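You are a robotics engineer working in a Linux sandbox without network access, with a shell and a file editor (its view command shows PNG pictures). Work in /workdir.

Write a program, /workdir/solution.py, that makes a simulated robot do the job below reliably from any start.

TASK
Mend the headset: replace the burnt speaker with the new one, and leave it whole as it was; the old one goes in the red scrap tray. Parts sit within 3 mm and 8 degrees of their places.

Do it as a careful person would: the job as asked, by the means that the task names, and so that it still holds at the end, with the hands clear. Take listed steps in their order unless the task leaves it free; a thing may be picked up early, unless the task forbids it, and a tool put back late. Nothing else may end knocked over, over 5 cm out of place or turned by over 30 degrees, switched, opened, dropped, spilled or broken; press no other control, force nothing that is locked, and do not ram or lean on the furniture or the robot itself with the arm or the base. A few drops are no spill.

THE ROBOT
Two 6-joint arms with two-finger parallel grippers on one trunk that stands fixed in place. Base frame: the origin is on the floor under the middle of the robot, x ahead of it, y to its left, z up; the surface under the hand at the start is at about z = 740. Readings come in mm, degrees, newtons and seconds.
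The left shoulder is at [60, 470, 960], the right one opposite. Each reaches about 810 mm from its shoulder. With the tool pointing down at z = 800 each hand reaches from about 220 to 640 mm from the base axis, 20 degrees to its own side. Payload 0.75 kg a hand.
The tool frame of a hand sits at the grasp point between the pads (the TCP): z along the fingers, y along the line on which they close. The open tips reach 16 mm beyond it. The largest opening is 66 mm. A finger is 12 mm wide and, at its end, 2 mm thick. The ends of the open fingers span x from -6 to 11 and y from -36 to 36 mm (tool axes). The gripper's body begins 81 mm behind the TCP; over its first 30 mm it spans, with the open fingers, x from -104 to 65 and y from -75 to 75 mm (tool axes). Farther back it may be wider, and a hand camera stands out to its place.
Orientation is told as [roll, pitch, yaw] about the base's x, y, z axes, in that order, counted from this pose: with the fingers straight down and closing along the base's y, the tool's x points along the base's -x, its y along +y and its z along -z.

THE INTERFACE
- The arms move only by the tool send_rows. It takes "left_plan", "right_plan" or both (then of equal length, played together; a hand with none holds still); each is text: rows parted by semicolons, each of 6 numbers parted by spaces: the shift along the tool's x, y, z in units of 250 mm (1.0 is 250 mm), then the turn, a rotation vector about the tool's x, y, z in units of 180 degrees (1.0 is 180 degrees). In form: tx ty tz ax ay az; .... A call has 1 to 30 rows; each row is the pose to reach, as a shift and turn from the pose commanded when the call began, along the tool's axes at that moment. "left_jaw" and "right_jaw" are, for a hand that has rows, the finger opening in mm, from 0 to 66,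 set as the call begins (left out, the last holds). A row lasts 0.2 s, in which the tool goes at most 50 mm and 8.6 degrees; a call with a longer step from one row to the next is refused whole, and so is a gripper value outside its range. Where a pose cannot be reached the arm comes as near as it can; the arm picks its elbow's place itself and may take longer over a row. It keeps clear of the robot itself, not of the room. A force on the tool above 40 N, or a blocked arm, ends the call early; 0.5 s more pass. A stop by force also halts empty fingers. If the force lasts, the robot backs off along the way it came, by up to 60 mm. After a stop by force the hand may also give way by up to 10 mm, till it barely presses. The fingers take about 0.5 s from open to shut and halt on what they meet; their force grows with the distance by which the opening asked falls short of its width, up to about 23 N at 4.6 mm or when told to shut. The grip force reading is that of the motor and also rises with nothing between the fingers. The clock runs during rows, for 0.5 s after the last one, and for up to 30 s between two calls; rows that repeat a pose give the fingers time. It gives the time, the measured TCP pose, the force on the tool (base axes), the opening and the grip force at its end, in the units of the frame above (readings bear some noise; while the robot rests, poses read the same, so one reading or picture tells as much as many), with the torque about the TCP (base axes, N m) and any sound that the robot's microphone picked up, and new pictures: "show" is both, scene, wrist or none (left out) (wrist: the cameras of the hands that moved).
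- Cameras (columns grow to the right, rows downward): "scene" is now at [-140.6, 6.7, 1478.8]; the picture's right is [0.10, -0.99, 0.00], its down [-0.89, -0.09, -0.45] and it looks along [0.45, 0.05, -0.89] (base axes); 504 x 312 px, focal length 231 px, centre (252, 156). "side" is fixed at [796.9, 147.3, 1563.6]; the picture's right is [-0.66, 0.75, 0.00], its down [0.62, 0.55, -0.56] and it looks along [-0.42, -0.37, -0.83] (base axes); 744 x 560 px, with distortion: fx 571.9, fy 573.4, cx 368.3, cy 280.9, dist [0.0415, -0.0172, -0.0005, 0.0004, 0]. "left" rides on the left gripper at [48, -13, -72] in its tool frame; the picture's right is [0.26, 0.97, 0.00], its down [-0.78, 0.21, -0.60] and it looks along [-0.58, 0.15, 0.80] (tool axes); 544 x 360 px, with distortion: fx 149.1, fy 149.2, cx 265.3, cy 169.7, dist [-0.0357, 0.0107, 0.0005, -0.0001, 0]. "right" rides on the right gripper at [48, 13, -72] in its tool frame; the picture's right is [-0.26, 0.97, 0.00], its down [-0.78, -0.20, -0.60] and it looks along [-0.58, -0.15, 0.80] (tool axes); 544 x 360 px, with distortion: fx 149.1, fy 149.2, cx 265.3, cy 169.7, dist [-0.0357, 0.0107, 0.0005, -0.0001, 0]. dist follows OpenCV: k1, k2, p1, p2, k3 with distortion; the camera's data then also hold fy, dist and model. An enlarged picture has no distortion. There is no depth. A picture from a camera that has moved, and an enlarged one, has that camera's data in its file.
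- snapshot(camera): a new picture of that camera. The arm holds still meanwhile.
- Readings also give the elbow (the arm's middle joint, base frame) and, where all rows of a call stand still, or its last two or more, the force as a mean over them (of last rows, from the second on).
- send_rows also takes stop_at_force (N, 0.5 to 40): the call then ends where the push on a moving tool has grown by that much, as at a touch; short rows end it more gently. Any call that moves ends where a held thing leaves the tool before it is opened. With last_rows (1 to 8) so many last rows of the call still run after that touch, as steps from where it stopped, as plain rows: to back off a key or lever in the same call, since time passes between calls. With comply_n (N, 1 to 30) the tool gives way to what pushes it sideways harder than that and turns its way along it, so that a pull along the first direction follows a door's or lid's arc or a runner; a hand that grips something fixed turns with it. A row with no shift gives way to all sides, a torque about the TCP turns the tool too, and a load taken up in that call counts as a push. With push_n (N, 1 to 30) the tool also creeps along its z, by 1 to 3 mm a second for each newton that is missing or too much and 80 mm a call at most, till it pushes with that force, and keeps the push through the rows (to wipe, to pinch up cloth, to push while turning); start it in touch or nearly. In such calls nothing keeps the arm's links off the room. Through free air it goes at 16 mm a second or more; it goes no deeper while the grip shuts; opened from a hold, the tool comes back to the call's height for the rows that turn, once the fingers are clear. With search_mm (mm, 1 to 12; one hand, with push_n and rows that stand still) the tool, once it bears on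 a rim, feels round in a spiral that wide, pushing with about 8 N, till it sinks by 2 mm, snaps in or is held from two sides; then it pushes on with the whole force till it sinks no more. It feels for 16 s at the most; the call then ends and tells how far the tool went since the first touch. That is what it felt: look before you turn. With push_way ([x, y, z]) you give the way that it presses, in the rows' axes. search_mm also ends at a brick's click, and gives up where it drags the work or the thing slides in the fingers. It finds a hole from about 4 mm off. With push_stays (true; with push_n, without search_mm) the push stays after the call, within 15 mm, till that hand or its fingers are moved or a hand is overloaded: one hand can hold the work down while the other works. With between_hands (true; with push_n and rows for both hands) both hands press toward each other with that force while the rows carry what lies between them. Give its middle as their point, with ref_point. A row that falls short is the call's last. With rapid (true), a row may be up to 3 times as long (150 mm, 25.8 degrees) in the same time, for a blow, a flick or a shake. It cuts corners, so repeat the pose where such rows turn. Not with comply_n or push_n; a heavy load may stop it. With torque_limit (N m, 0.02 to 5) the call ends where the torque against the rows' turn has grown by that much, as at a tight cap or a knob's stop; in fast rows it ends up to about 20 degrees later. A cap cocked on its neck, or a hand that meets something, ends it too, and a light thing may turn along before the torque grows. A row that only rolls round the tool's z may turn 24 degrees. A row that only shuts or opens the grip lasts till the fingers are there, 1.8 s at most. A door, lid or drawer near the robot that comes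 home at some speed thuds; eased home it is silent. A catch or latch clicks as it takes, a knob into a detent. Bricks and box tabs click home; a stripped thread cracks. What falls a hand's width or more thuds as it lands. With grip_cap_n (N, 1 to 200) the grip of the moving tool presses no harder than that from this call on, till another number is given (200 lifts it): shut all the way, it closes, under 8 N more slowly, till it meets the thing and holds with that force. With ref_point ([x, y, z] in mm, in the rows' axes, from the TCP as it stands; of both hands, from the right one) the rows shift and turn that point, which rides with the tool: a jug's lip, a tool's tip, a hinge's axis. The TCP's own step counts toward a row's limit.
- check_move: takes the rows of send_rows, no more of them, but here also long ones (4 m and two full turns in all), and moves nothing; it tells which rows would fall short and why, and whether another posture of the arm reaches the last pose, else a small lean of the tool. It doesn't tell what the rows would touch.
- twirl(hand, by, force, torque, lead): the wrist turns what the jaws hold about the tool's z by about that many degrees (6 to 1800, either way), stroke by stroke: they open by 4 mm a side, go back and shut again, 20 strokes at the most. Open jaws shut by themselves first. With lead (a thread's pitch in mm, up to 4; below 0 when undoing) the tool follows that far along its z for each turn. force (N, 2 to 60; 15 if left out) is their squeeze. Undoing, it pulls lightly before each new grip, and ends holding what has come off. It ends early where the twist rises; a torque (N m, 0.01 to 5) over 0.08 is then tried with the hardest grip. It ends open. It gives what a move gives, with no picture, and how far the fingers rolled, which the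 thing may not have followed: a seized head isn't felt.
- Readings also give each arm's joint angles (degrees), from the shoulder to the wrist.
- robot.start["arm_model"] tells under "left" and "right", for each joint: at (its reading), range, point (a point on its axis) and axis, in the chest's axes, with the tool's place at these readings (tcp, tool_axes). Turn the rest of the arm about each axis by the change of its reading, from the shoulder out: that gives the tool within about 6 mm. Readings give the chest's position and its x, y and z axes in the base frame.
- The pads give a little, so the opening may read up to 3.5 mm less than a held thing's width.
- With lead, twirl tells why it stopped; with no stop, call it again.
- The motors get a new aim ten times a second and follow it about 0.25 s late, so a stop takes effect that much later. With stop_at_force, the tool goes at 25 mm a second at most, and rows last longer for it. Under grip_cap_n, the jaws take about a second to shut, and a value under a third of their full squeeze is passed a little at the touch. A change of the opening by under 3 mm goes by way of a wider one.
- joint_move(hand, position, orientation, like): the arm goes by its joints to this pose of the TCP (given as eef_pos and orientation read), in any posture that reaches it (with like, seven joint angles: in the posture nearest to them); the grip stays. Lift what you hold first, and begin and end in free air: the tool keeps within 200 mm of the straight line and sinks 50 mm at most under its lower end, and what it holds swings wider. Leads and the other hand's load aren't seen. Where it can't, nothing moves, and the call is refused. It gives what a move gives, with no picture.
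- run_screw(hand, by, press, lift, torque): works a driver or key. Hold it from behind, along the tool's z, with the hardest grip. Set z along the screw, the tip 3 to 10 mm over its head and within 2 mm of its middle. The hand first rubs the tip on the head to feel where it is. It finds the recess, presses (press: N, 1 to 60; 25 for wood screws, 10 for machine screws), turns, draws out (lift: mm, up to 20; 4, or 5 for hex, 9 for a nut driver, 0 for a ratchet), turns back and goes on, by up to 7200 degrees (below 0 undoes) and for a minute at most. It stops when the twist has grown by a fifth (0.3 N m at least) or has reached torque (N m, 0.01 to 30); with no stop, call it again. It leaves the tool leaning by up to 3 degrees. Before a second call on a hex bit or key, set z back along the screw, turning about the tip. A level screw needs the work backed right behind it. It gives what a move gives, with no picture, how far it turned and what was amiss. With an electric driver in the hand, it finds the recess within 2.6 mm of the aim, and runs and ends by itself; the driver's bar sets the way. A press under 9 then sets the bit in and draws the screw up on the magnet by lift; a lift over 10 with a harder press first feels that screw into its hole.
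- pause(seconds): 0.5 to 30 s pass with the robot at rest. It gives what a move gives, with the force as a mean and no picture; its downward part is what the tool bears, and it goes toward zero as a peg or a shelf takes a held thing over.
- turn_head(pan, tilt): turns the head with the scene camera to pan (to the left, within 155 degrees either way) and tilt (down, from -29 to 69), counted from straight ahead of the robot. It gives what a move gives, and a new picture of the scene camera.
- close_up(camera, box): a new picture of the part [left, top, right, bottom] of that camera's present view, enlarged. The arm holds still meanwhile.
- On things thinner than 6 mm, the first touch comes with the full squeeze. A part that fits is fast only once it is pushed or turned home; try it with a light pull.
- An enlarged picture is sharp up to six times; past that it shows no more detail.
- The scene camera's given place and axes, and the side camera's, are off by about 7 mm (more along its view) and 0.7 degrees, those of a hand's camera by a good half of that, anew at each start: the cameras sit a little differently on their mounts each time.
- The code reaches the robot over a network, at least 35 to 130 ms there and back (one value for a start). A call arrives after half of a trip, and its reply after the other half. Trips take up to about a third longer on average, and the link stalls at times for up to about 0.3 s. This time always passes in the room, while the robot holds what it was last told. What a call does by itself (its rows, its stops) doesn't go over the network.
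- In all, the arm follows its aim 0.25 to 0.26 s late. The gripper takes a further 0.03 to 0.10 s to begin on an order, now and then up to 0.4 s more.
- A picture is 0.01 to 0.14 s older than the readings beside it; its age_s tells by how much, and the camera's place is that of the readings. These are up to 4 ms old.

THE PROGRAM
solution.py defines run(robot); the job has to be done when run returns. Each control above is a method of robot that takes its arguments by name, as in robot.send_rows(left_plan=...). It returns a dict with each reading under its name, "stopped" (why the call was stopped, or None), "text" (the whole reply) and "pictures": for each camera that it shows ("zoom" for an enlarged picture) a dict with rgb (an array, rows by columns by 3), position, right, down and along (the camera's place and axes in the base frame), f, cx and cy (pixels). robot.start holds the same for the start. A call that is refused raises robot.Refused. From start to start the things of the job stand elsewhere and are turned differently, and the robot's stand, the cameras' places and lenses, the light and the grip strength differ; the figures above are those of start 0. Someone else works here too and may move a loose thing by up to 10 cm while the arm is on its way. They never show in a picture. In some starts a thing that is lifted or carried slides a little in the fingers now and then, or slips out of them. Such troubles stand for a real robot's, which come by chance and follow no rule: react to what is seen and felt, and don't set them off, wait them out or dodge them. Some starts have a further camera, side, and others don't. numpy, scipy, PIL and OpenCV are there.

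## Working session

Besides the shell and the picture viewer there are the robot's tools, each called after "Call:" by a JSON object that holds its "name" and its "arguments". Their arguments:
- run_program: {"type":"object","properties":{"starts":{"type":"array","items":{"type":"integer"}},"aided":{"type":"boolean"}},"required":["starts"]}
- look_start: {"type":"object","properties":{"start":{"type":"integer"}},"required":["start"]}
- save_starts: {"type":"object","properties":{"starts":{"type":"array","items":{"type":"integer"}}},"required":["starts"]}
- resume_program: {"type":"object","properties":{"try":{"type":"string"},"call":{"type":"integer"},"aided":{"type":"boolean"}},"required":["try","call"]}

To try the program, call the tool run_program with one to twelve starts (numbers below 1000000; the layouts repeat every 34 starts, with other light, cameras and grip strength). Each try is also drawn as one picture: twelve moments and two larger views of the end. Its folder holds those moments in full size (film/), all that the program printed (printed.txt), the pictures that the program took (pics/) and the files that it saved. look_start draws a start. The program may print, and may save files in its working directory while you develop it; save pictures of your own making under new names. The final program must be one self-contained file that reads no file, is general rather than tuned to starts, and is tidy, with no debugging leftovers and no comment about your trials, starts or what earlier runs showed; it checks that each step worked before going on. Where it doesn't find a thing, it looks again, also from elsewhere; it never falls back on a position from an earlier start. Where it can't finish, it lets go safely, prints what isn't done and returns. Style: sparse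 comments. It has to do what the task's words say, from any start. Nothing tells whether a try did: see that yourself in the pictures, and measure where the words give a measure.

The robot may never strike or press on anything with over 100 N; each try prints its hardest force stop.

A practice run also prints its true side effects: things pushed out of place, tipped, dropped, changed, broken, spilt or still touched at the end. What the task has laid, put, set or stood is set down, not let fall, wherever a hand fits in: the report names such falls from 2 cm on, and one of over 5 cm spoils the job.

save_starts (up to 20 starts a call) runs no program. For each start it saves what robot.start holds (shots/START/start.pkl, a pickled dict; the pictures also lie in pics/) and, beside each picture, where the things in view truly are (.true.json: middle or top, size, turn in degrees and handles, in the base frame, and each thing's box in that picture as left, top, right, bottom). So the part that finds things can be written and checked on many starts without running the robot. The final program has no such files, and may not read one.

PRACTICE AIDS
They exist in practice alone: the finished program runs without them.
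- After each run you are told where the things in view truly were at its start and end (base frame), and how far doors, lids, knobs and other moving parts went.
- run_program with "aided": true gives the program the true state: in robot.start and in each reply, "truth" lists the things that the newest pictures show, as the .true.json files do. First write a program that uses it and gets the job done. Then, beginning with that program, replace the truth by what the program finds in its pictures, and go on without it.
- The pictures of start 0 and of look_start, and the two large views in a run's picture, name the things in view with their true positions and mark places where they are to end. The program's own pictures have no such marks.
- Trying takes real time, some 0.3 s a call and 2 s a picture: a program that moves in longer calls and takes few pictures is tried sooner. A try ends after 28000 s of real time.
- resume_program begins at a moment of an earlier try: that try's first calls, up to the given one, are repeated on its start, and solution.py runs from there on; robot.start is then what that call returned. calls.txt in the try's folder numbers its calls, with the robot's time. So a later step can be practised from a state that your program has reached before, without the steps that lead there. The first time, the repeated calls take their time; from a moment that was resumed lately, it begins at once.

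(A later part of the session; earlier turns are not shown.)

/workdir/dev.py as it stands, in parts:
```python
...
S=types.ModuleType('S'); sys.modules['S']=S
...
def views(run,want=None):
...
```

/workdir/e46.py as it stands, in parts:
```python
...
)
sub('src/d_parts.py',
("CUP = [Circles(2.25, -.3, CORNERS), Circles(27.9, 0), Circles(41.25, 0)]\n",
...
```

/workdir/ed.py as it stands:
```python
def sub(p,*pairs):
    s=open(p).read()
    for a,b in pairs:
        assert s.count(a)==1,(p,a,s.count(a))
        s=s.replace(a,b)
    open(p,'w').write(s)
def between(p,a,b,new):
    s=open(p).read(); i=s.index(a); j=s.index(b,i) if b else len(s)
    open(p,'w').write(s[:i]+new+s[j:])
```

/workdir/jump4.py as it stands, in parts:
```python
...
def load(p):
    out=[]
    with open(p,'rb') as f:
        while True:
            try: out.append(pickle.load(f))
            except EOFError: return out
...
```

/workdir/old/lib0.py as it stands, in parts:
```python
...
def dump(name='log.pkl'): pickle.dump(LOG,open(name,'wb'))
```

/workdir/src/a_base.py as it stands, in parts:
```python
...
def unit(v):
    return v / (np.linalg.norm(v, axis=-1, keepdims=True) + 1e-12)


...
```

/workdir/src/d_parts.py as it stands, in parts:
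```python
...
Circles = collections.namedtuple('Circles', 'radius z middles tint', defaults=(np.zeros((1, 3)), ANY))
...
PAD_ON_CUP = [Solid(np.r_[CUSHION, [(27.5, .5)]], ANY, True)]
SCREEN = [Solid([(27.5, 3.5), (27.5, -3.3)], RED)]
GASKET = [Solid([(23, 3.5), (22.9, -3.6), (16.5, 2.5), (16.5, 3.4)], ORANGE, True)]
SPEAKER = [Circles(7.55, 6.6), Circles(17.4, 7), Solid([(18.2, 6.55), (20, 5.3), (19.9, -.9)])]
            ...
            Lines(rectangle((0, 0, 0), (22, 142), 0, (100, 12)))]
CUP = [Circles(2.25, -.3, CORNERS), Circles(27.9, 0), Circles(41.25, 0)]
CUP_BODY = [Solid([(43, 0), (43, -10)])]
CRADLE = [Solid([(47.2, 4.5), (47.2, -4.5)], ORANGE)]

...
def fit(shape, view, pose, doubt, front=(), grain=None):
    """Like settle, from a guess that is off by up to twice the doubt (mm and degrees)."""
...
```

```bash
cd /workdir && sed -n 30,60p dev.py; cat > bias.py <<'E'
from dev import *
import sys,collections
rows=collections.defaultdict(list)
NAME={'PLATE':'plate','GASKET':'gasket','SPEAKER':'new speaker','PAD':'ear pad','SCREEN':'screen','PAD_ON_CUP':'ear pad'}
for run in sorted(glob.glob('runs/046_*')):
    with open(run+'/views.pkl','rb') as f:
        while True:
            try: d=pickle.load(f)
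            except EOFError: break
            fits={n:(P,q) for n,P,q,_ in d['fits']}
            if 'CRADLE' not in fits or fits['CRADLE'][1]<.8 or not d['truth']: continue
            ring=fits['CRADLE'][0].p; u=S.unit((d['view'].p-ring)*(1,1,0))
            for n,(P,q) in fits.items():
                if n=='CUP' and q>.7:
                    rows[n].append(np.r_[u[:2],P.p-ring-(1,1.4,769)]); continue
                if n not in NAME or q<.6: continue
                c=[t for t in d['truth'] if NAME[n] in t[0]]
                if c: rows[n+('_hi' if c[0][1][2]>788 else '')].append(np.r_[u[:2],P.p-ring-c[0][1]])
for n,r in rows.items():
    r=np.array(r); N=len(r)
    A=np.r_[np.c_[r[:,0],np.ones(N),np.zeros(N)],np.c_[r[:,1],np.zeros(N),np.ones(N)]]; y=np.r_[r[:,2],r[:,3]]
    x=np.linalg.lstsq(A,y,rcond=None)[0]
    print(n,N,'b,cx,cy',x,'res %.2f'%(A@x-y).std(),'z %.1f'%r[:,4].mean(),'u mean',r[:,:2].mean(0),'sd',r[:,:2].std(0),'mean',r[:,2:4].mean(0))
E
python3 bias.py
```

```text
            v=d['view']
            if v.rgb.ndim<3: v.rgb=S.cv2.imdecode(v.rgb,1)
            if getattr(v,'packed',False): v.free=np.unpackbits(v.free,axis=1)[:,:v.rgb.shape[1]]
            if not hasattr(v,'gain'): v.gain=np.array([.85,.8,.8])
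            v.rgb=v.rgb.astype(np.float32)*np.float32(v.gain); v.free=v.free.astype(np.float32); v.blurred={}; out.append(d)
class P(pickle.Pickler):
    def persistent_id(s,o): return 'robot' if o is s.robot else None
def save(name,obj,robot,t=None):
    with open(name+'.ckpt','wb') as f: p=P(f); p.robot=robot; p.dump(obj)
    log('CHECKPOINT',name,t)
def restore(path,robot):
    u=pickle.Unpickler(open('/workdir/runs/'+path+'.ckpt','rb')); u.persistent_load=lambda i:robot
    return u.load()
def draw(im,uv,col=(255,0,255),r=14):
    import cv2
    for u,v in np.reshape(uv,(-1,2)):
        if abs(u)<1e4 and abs(v)<1e4: cv2.circle(im,(int(u*16),int(v*16)),r,col,-1,cv2.LINE_AA,4)
def sheet(ims,cols=3,w=544,out='/workdir/pics/m1.png',tags=None):
    import cv2
    from PIL import Image
    h=int(w*360/544); ims=[cv2.resize(np.clip(i,0,255).astype(np.uint8),(w,h),interpolation=cv2.INTER_AREA) for i in ims]
    for k,i in enumerate(ims): cv2.putText(i,str(tags[k] if tags else k),(3,12),0,.45,(255,255,0),1,cv2.LINE_AA)
    while len(ims)%cols: ims.append(ims[0]*0)
    Image.fromarray(np.vstack([np.hstack(ims[i:i+cols]) for i in range(0,len(ims),cols)])).save(out)
def overlay(view,shape,pose,hidden=(),im=None,col=(0,255,0)):
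    if im is None: im=np.ascontiguousarray((255*(view.rgb.clip(0,255)/255)**.8).astype(np.uint8))
    e=S.trace(shape,view,pose,hidden)[0]
    if len(e): draw(im,view.project(e[:,0]@pose.R.T+pose.p),col,12)
    return im
def PS(pose):
    r=S.rotvec(S.swing(S.UP,pose.R[:,2])); return F(pose.p)+' t'+F(r[:2])+' y%.1f'%S.bearing((S.swing(pose.R[:,2],S.UP)@pose.R)[:,0])
SPEAKER 10 b,cx,cy [ 0.64  0.89 -0.03] res 0.29 z -754.6 u mean [-0.69 -0.38] sd [0.16 0.6 ] mean [ 0.45 -0.27]
CUP 22 b,cx,cy [1.24 0.97 0.11] res 0.27 z -753.8 u mean [-0.76  0.08] sd [0.13 0.63] mean [0.03 0.21]
GASKET 17 b,cx,cy [ 1.2   0.92 -0.11] res 0.35 z -754.6 u mean [-0.75  0.27] sd [0.14 0.59] mean [0.02 0.22]
PLATE_hi 116 b,cx,cy [ 0.6   0.86 -0.04] res 0.35 z -755.2 u mean [-0.73  0.66] sd [0.11 0.12] mean [0.42 0.36]
PLATE 82 b,cx,cy [ 0.63  0.93 -0.06] res 0.33 z -755.1 u mean [-0.59  0.58] sd [0.41 0.38] mean [0.56 0.31]
SCREEN 9 b,cx,cy [-0.14  0.76  0.06] res 0.31 z -756.5 u mean [-0.57  0.4 ] sd [0.18 0.7 ] mean [0.84 0.  ]
PAD_ON_CUP 9 b,cx,cy [0.22 0.91 0.05] res 0.32 z -755.3 u mean [-0.66  0.44] sd [0.2  0.57] mean [0.77 0.14]
PAD_hi 20 b,cx,cy [0.28 0.92 0.1 ] res 0.30 z -755.0 u mean [-0.57  0.56] sd [0.11 0.6 ] mean [0.76 0.26]
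```

```bash
cd /workdir && cat > bias2.py <<'E'
from dev import *
import sys,collections,os
NAME={'PLATE':'plate','GASKET':'gasket','SPEAKER':'new speaker','PAD':'ear pad','SCREEN':'screen','PAD_ON_CUP':'ear pad'}
if not os.path.exists('bias.pkl'):
    D=[];k=0
    for run in sorted(glob.glob('runs/046_*')):
        with open(run+'/views.pkl','rb') as f:
            while True:
                try: d=pickle.load(f)
                except EOFError: break
                fits={n:(P,q) for n,P,q,_ in d['fits']}
                if 'CRADLE' not in fits or fits['CRADLE'][1]<.8 or not d['truth']: continue
                k+=1
                if 'PLATE' in fits and k%4: continue
                D.append(d)
    pickle.dump(D,open('bias.pkl','wb'))
rows=collections.defaultdict(list)
for d in pickle.load(open('bias.pkl','rb')):
    v=d['view']; v.rgb=S.cv2.imdecode(v.rgb,1).astype(np.float32)*np.float32(v.gain); v.free=np.unpackbits(v.free,axis=1)[:,:v.rgb.shape[1]].astype(np.float32); v.blurred={}
    fits={n:P for n,P,q,_ in d['fits'] if q>.6}
    cup=fits.get('CUP',S.Pose(fits['CRADLE'].p+(1,1.4,14),np.eye(3)))
    front=[(getattr(S,n),P) for n,P in fits.items() if n in NAME]
    ring=S.fit(S.CRADLE,v,fits['CRADLE'],(2.5,2.5,2.5,.4,.4,.1),front+[(S.CUP_BODY,cup)])[0].p; u=S.unit((v.p-ring)*(1,1,0))
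    for n,P in fits.items():
        if n=='CUP':
            P,q=S.fit(S.CUP,v,P,(2,2,2,1,1,1),front); rows[n].append(np.r_[u[:2],P.p-ring-(1,1.4,769),q]); continue
        if n not in NAME: continue
        c=[t for t in d['truth'] if NAME[n] in t[0]]
        P,q=S.fit(getattr(S,n),v,P,(1.5,1.5,2.5,4,4,2))
        if c: rows[n].append(np.r_[u[:2],P.p-ring-c[0][1],q])
for n,r in rows.items():
    r=np.array(r); N=len(r)
    A=np.r_[np.c_[r[:,0],np.ones(N),np.zeros(N)],np.c_[r[:,1],np.zeros(N),np.ones(N)]]; y=np.r_[r[:,2],r[:,3]]
    x=np.linalg.lstsq(A,y,rcond=None)[0]
    print(n,N,'b,cx,cy',x,'res %.2f'%(A@x-y).std(),'z %.1f'%r[:,4].mean(),'q %.2f'%r[:,5].mean())
E
python3 bias2.py; python3 - <<'E'
from ed import *
sub('src/d_parts.py',("Circles(27.9, 0), Circles(41.25, 0)]","Circles(28.15, 0), Circles(41.6, 0)]"),("[(47.2, 4.5), (47.2, -4.5)]","[(46.85, 4.5), (46.85, -4.5)]"),
("[(27.5, 3.5), (27.5, -3.3)]","[(27.25, 3.5), (27.25, -3.3)]"),("[(23, 3.5), (22.9, -3.6), (16.5, 2.5), (16.5, 3.4)]","[(23.15, 3.5), (23.05, -3.6), (16.6, 2.5), (16.6, 3.4)]"))
E
echo; python3 bias2.py
```

```text
SPEAKER 10 b,cx,cy [0.46 0.91 0.09] res 0.58 z -754.7 q 0.83
CUP 27 b,cx,cy [1.28 0.99 0.06] res 0.28 z -754.0 q 0.80
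GASKET 17 b,cx,cy [ 1.21  0.93 -0.12] res 0.36 z -754.6 q 0.81
PLATE 47 b,cx,cy [ 0.67  0.92 -0.09] res 0.36 z -755.2 q 0.81
PAD_ON_CUP 9 b,cx,cy [0.23 0.93 0.03] res 0.32 z -755.4 q 0.75
PAD 20 b,cx,cy [0.29 0.92 0.12] res 0.29 z -755.0 q 0.64

SPEAKER 10 b,cx,cy [-0.    0.9   0.09] res 0.59 z -755.4 q 0.83
CUP 27 b,cx,cy [0.35 0.98 0.06] res 0.25 z -755.6 q 0.76
GASKET 17 b,cx,cy [ 0.49  0.96 -0.16] res 0.36 z -756.0 q 0.81
PLATE 47 b,cx,cy [ 0.1   0.87 -0.04] res 0.34 z -756.0 q 0.81
PAD_ON_CUP 9 b,cx,cy [-0.18  0.94  0.02] res 0.32 z -756.4 q 0.75
PAD 20 b,cx,cy [-0.09  0.95  0.08] res 0.27 z -756.0 q 0.64
```

```bash
cd /workdir && python3 - <<'E'
from ed import *
sub('src/d_parts.py',("Circles(28.15, 0), Circles(41.6, 0)]","Circles(28.05, 0), Circles(41.5, 0)]"),
("[(23.15, 3.5), (23.05, -3.6), (16.6, 2.5), (16.6, 3.4)]","[(23.2, 3.5), (23.1, -3.6), (16.65, 2.5), (16.65, 3.4)]"))
E
cat sh2.py; grep -n "look #\|zoom #" runs/046_start18/dev.txt | sed -n 8,22p | cut -c1-60; tail -32 runs/046_start17/dev.txt | cut -c1-160; python3 sh2.py 3 500 046_start18:22,23,26,27,31,32
```

```text
from dev import *
cols=int(sys.argv[1]); w=int(sys.argv[2]); ims=[];tags=[]
for a in sys.argv[3:]:
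    r,ks=a.split(':'); ks=[int(k) for k in ks.split(',')]
    for v in views(r,lambda d:d['k'] in ks):
        ims.append(255*(v['view'].rgb.clip(0,255)/255)**.8); tags.append(f"{r}:{v['k']} {v['tag']}")
sheet(ims,cols,w,tags=tags)
53:  41.8   look #7 0.69 jump [-0.2 0.7 -1.4]
54:  41.8   zoom #8 call 42
69:  51.9   zoom #9 call 54
78:  55.7   look #10 0.82 jump [0.3 -0.4 1.0]
79:  55.7   zoom #11 call 58
105:  72.1   look #12 0.80 jump [-1.2 0.1 -0.6]
106:  72.1   zoom #13 call 77
120:  81.6   zoom #14 call 88
130:  95.1   look #15 0.96 jump [0.1 -0.0 -0.4]
131:  95.1   zoom #16 call 94
137:  96.7    zoom #17 call 96
143:  98.7    zoom #18 call 99
149: 100.8    zoom #19 call 102
155: 102.8    zoom #20 call 105
163: 105.6   zoom #21 call 109
 593.6   lowered, short 6.4
 595.2   l go [134.1 93.5 779.2] miss [-0.5 0.7 -1.6]  
 596.0   l go [134.1 93.5 789.2] miss [0.1 -0.1 0.5]  
 596.0  raised Trouble the pin does not go into the rack
 596.0 LET GO
 596.8  l go [134.3 93.4 799.7] miss [-0.4 -0.5 -0.5]  
 596.8  SET_DOWN
 598.0   l go [10.4 80.2 790.5] miss [-0.7 -2.4 3.0]  
 598.9   l go [10.4 80.2 778.3] miss [-0.7 -0.3 0.7]  
 598.9   look #141 0.83 jump [1.5 2.3 -3.7]
 598.9   zoom #142 call 684
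 598.9     fit HELD_PIN [9.5 84.1 783.6] t[0.4 -0.4] y-49.8 d [-0.2 0.0 0.2] q0.88
 598.9   held [1.3 0.0 -3.2] [9.5 84.1 777.6] t[0.4 -0.4] y-1.2 TRUE [10 84 776] t1 y-80.0
 601.0   l go [16.5 79.3 775.0] miss [-0.6 -0.1 -0.5]  
 601.7   l go [14.0 79.7 768.0] miss [0.5 -0.4 1.1]  
 602.5   l glide [-4.0 0.9 -6.1] miss [-0.2 -0.8 0.5] at [10.3 79.3 763.5] 
 603.3   l glide [0.0 -0.0 -3.1] miss [-1.7 0.4 -1.3] at [8.6 79.7 759.1] 
 604.1   l glide [0.0 -0.0 -2.7] miss [0.2 -0.4 2.5] at [8.8 79.4 759.0] 
 604.9   l glide [0.0 -0.0 -2.6] miss [0.9 -0.8 2.4] at [9.8 78.6 758.7] 
 605.7   l glide [-3.3 4.4 -2.5] miss [3.9 -5.1 2.4] at [10.3 77.9 758.5] LOADED
 605.7   lowered, short 7.5
 606.5   l glide [0.0 0.0 0.3] miss [-1.5 2.6 -0.1] at [8.8 80.5 758.7] 
 608.5   grip 15 -> 14.6
 610.0   l go [8.3 80.9 763.4] miss [-0.3 -0.5 1.8]  
 610.9   l go [8.3 80.9 778.2] miss [0.2 -1.7 2.9]  
 610.9   zoom #143 call 697
 610.9     fit PIN [10.0 77.5 759.5] t[-1.1 -2.8] y-1.0 d [1.3 -2.4 -1.4] q0.59
 610.9     fit PIN [13.9 74.8 755.6] t[0.4 -7.7] y-1.0 d [5.1 -5.0 -4.9] q0.67
 610.9   measure True [13.9 74.8 755.6] t[0.4 -7.7] y-1.0 TRUE [14 76 755] t90 y-143.0
 612.5  l go [8.5 79.5 850.0] miss [0.4 -0.6 2.3]  
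 614.1  l go [-68.4 463.3 930.0] miss [1.6 -0.6 5.9]  
END real 1299 s, calls 699
```

View /workdir/pics/m1.png

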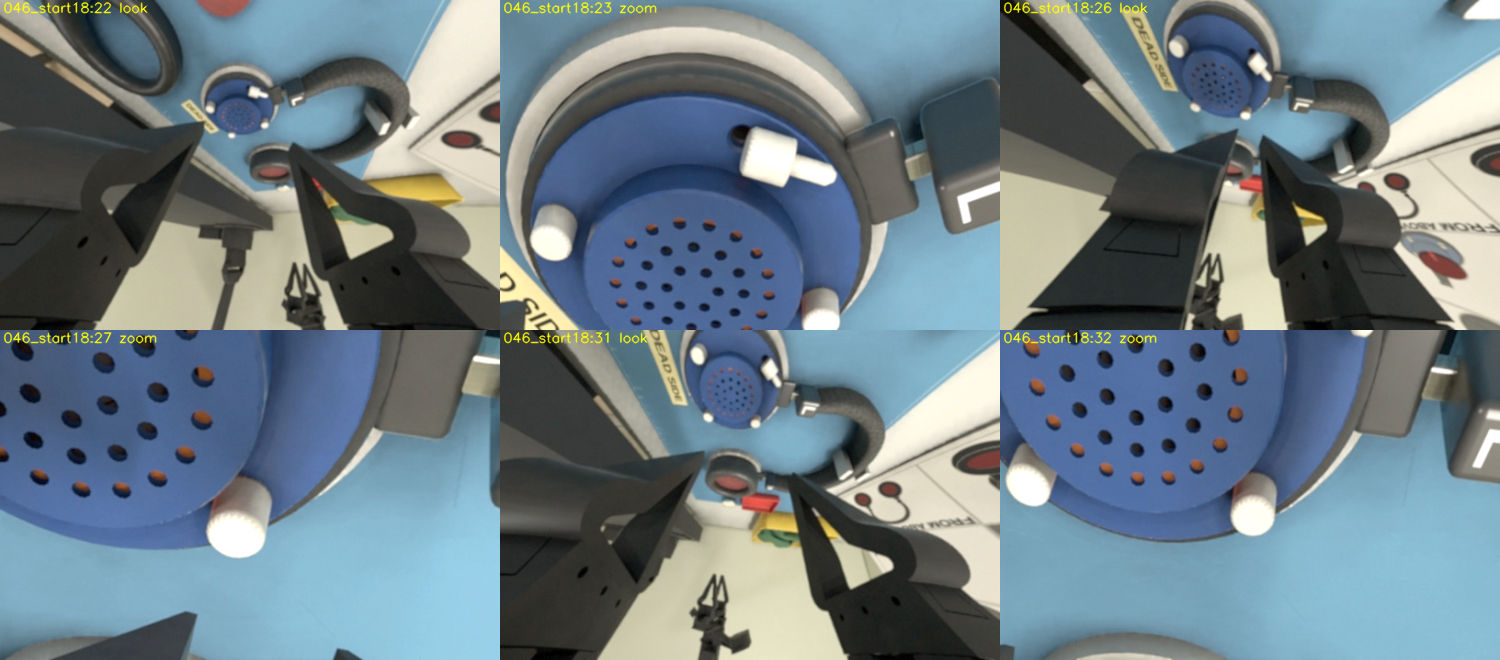

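```bash
cd /workdir && cat src/b_board.py | sed -n 1,60p; python3 sh2.py 3 500 045_start27:$(grep "look #\|zoom #" runs/045_start27/dev.txt | awk '$1>520' | sed 's/.*#\([0-9]*\).*/\1/' | head -6 | paste -sd,)
```

```text
# ---------------------------------------------------------------- the board

BOARD_MIDDLE = vec(29, -18, BOARD_Z)
BOARD_SIZE = vec(290, 600)
LABEL = vec(-65.94, -1.29, BOARD_Z + .2)
RACK = vec(134.4, 116.3, 763.3)
OTHER_CUP = vec(0, -138, 0)
FLAT_EDGES = np.concatenate([rectangle(BOARD_MIDDLE, BOARD_SIZE, 0, (100, 50)),
                             rectangle(LABEL, (17.5, 63), 1.92, (20, 6), -1)])
# Things that stand in the way are upright cylinders: x, y, radius and top.
HEADSET = np.array([(0, 0, 50, 760), (0, -138, 50, 795), (48, 0, 12, 772), (48, -138, 12, 772)]
                   + [(x, -69 + s * y, 16, 793) for s in (-1, 1)
                      for x, y in ((76, 69), (96, 68), (116, 62), (134, 52), (149, 38), (159, 21), (163, 0))], float)
RACK_BLOCKS = np.array([(RACK[0], RACK[1] + y, 13, RACK[2]) for y in range(-60, 61, 10)])


def hidden(P, eye, blocks):
    """Which of these points the cylinders hide from the eye."""
    P = P[:, None]
    sight = (eye - P)[..., :2] * ((blocks[:, 3] - P[..., 2]) / (eye[2] - P[..., 2])).clip(0)[..., None]
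    away = blocks[:, :2] - P[..., :2]
    t = ((away * sight).sum(-1) / ((sight * sight).sum(-1) + 1e-6)).clip(0, 1)
    return (np.linalg.norm(away - sight * t[..., None], axis=-1) < blocks[:, 2] + 2).any(1)


def board_edges(view, blocks):
    """The edges in sight: those of the board and its label, and the outline of the rack."""
    rack = rectangle(RACK, (22.6, 143.6), 0, (24, 4))
    facing = ((view.p - rack[:, 0]) * rack[:, 2]).sum(1) > 0
    rack[facing, 0] += .5 * rack[facing, 2] + UP * (BOARD_Z - RACK[2])
    return [edges[~hidden(edges[:, 0], view.p, things) & view.shows(view.project(edges[:, 0]))]
            for edges, things in ((FLAT_EDGES, np.r_[blocks, RACK_BLOCKS]), (rack, blocks))]


def match_board(view, blocks, span):
    """Pair the board's edges with the picture: their points, where they were seen, and the normals."""
    found = []
    for edges, is_rack in zip(board_edges(view, blocks), (False, True)):
        uv, n = view.normals(edges)
        seen, drop = find_steps(view.rgb[..., 0].copy() if is_rack else blueness(view.rgb), uv, n, span)
        inside, outside = sample(view.rgb, seen - 3 * n), sample(view.rgb, seen + 3 * n)
        ok = (drop > 12) & view.shows(seen)
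        if is_rack:
            ok &= (inside[:, 0] > 80) & (inside[:, 2] < 1.15 * inside[:, 0]) & is_board(outside)
        else:
            ok &= is_board(inside) & (blueness(outside) < .5 * blueness(inside))
        found.append((edges[ok, 0], seen[ok], n[ok]))
    return [np.concatenate(part) for part in zip(*found)]


def fit_board(place, blocks, x, mean, info, spans):
    """Fit x so that the view place(x) shows the board; gives x, its information and how many edges agree."""
    for span in spans:
        P, seen, n = match_board(place(x), blocks, span)
        if len(P) < 12:
            return mean, info, 0

        def miss(y):
```

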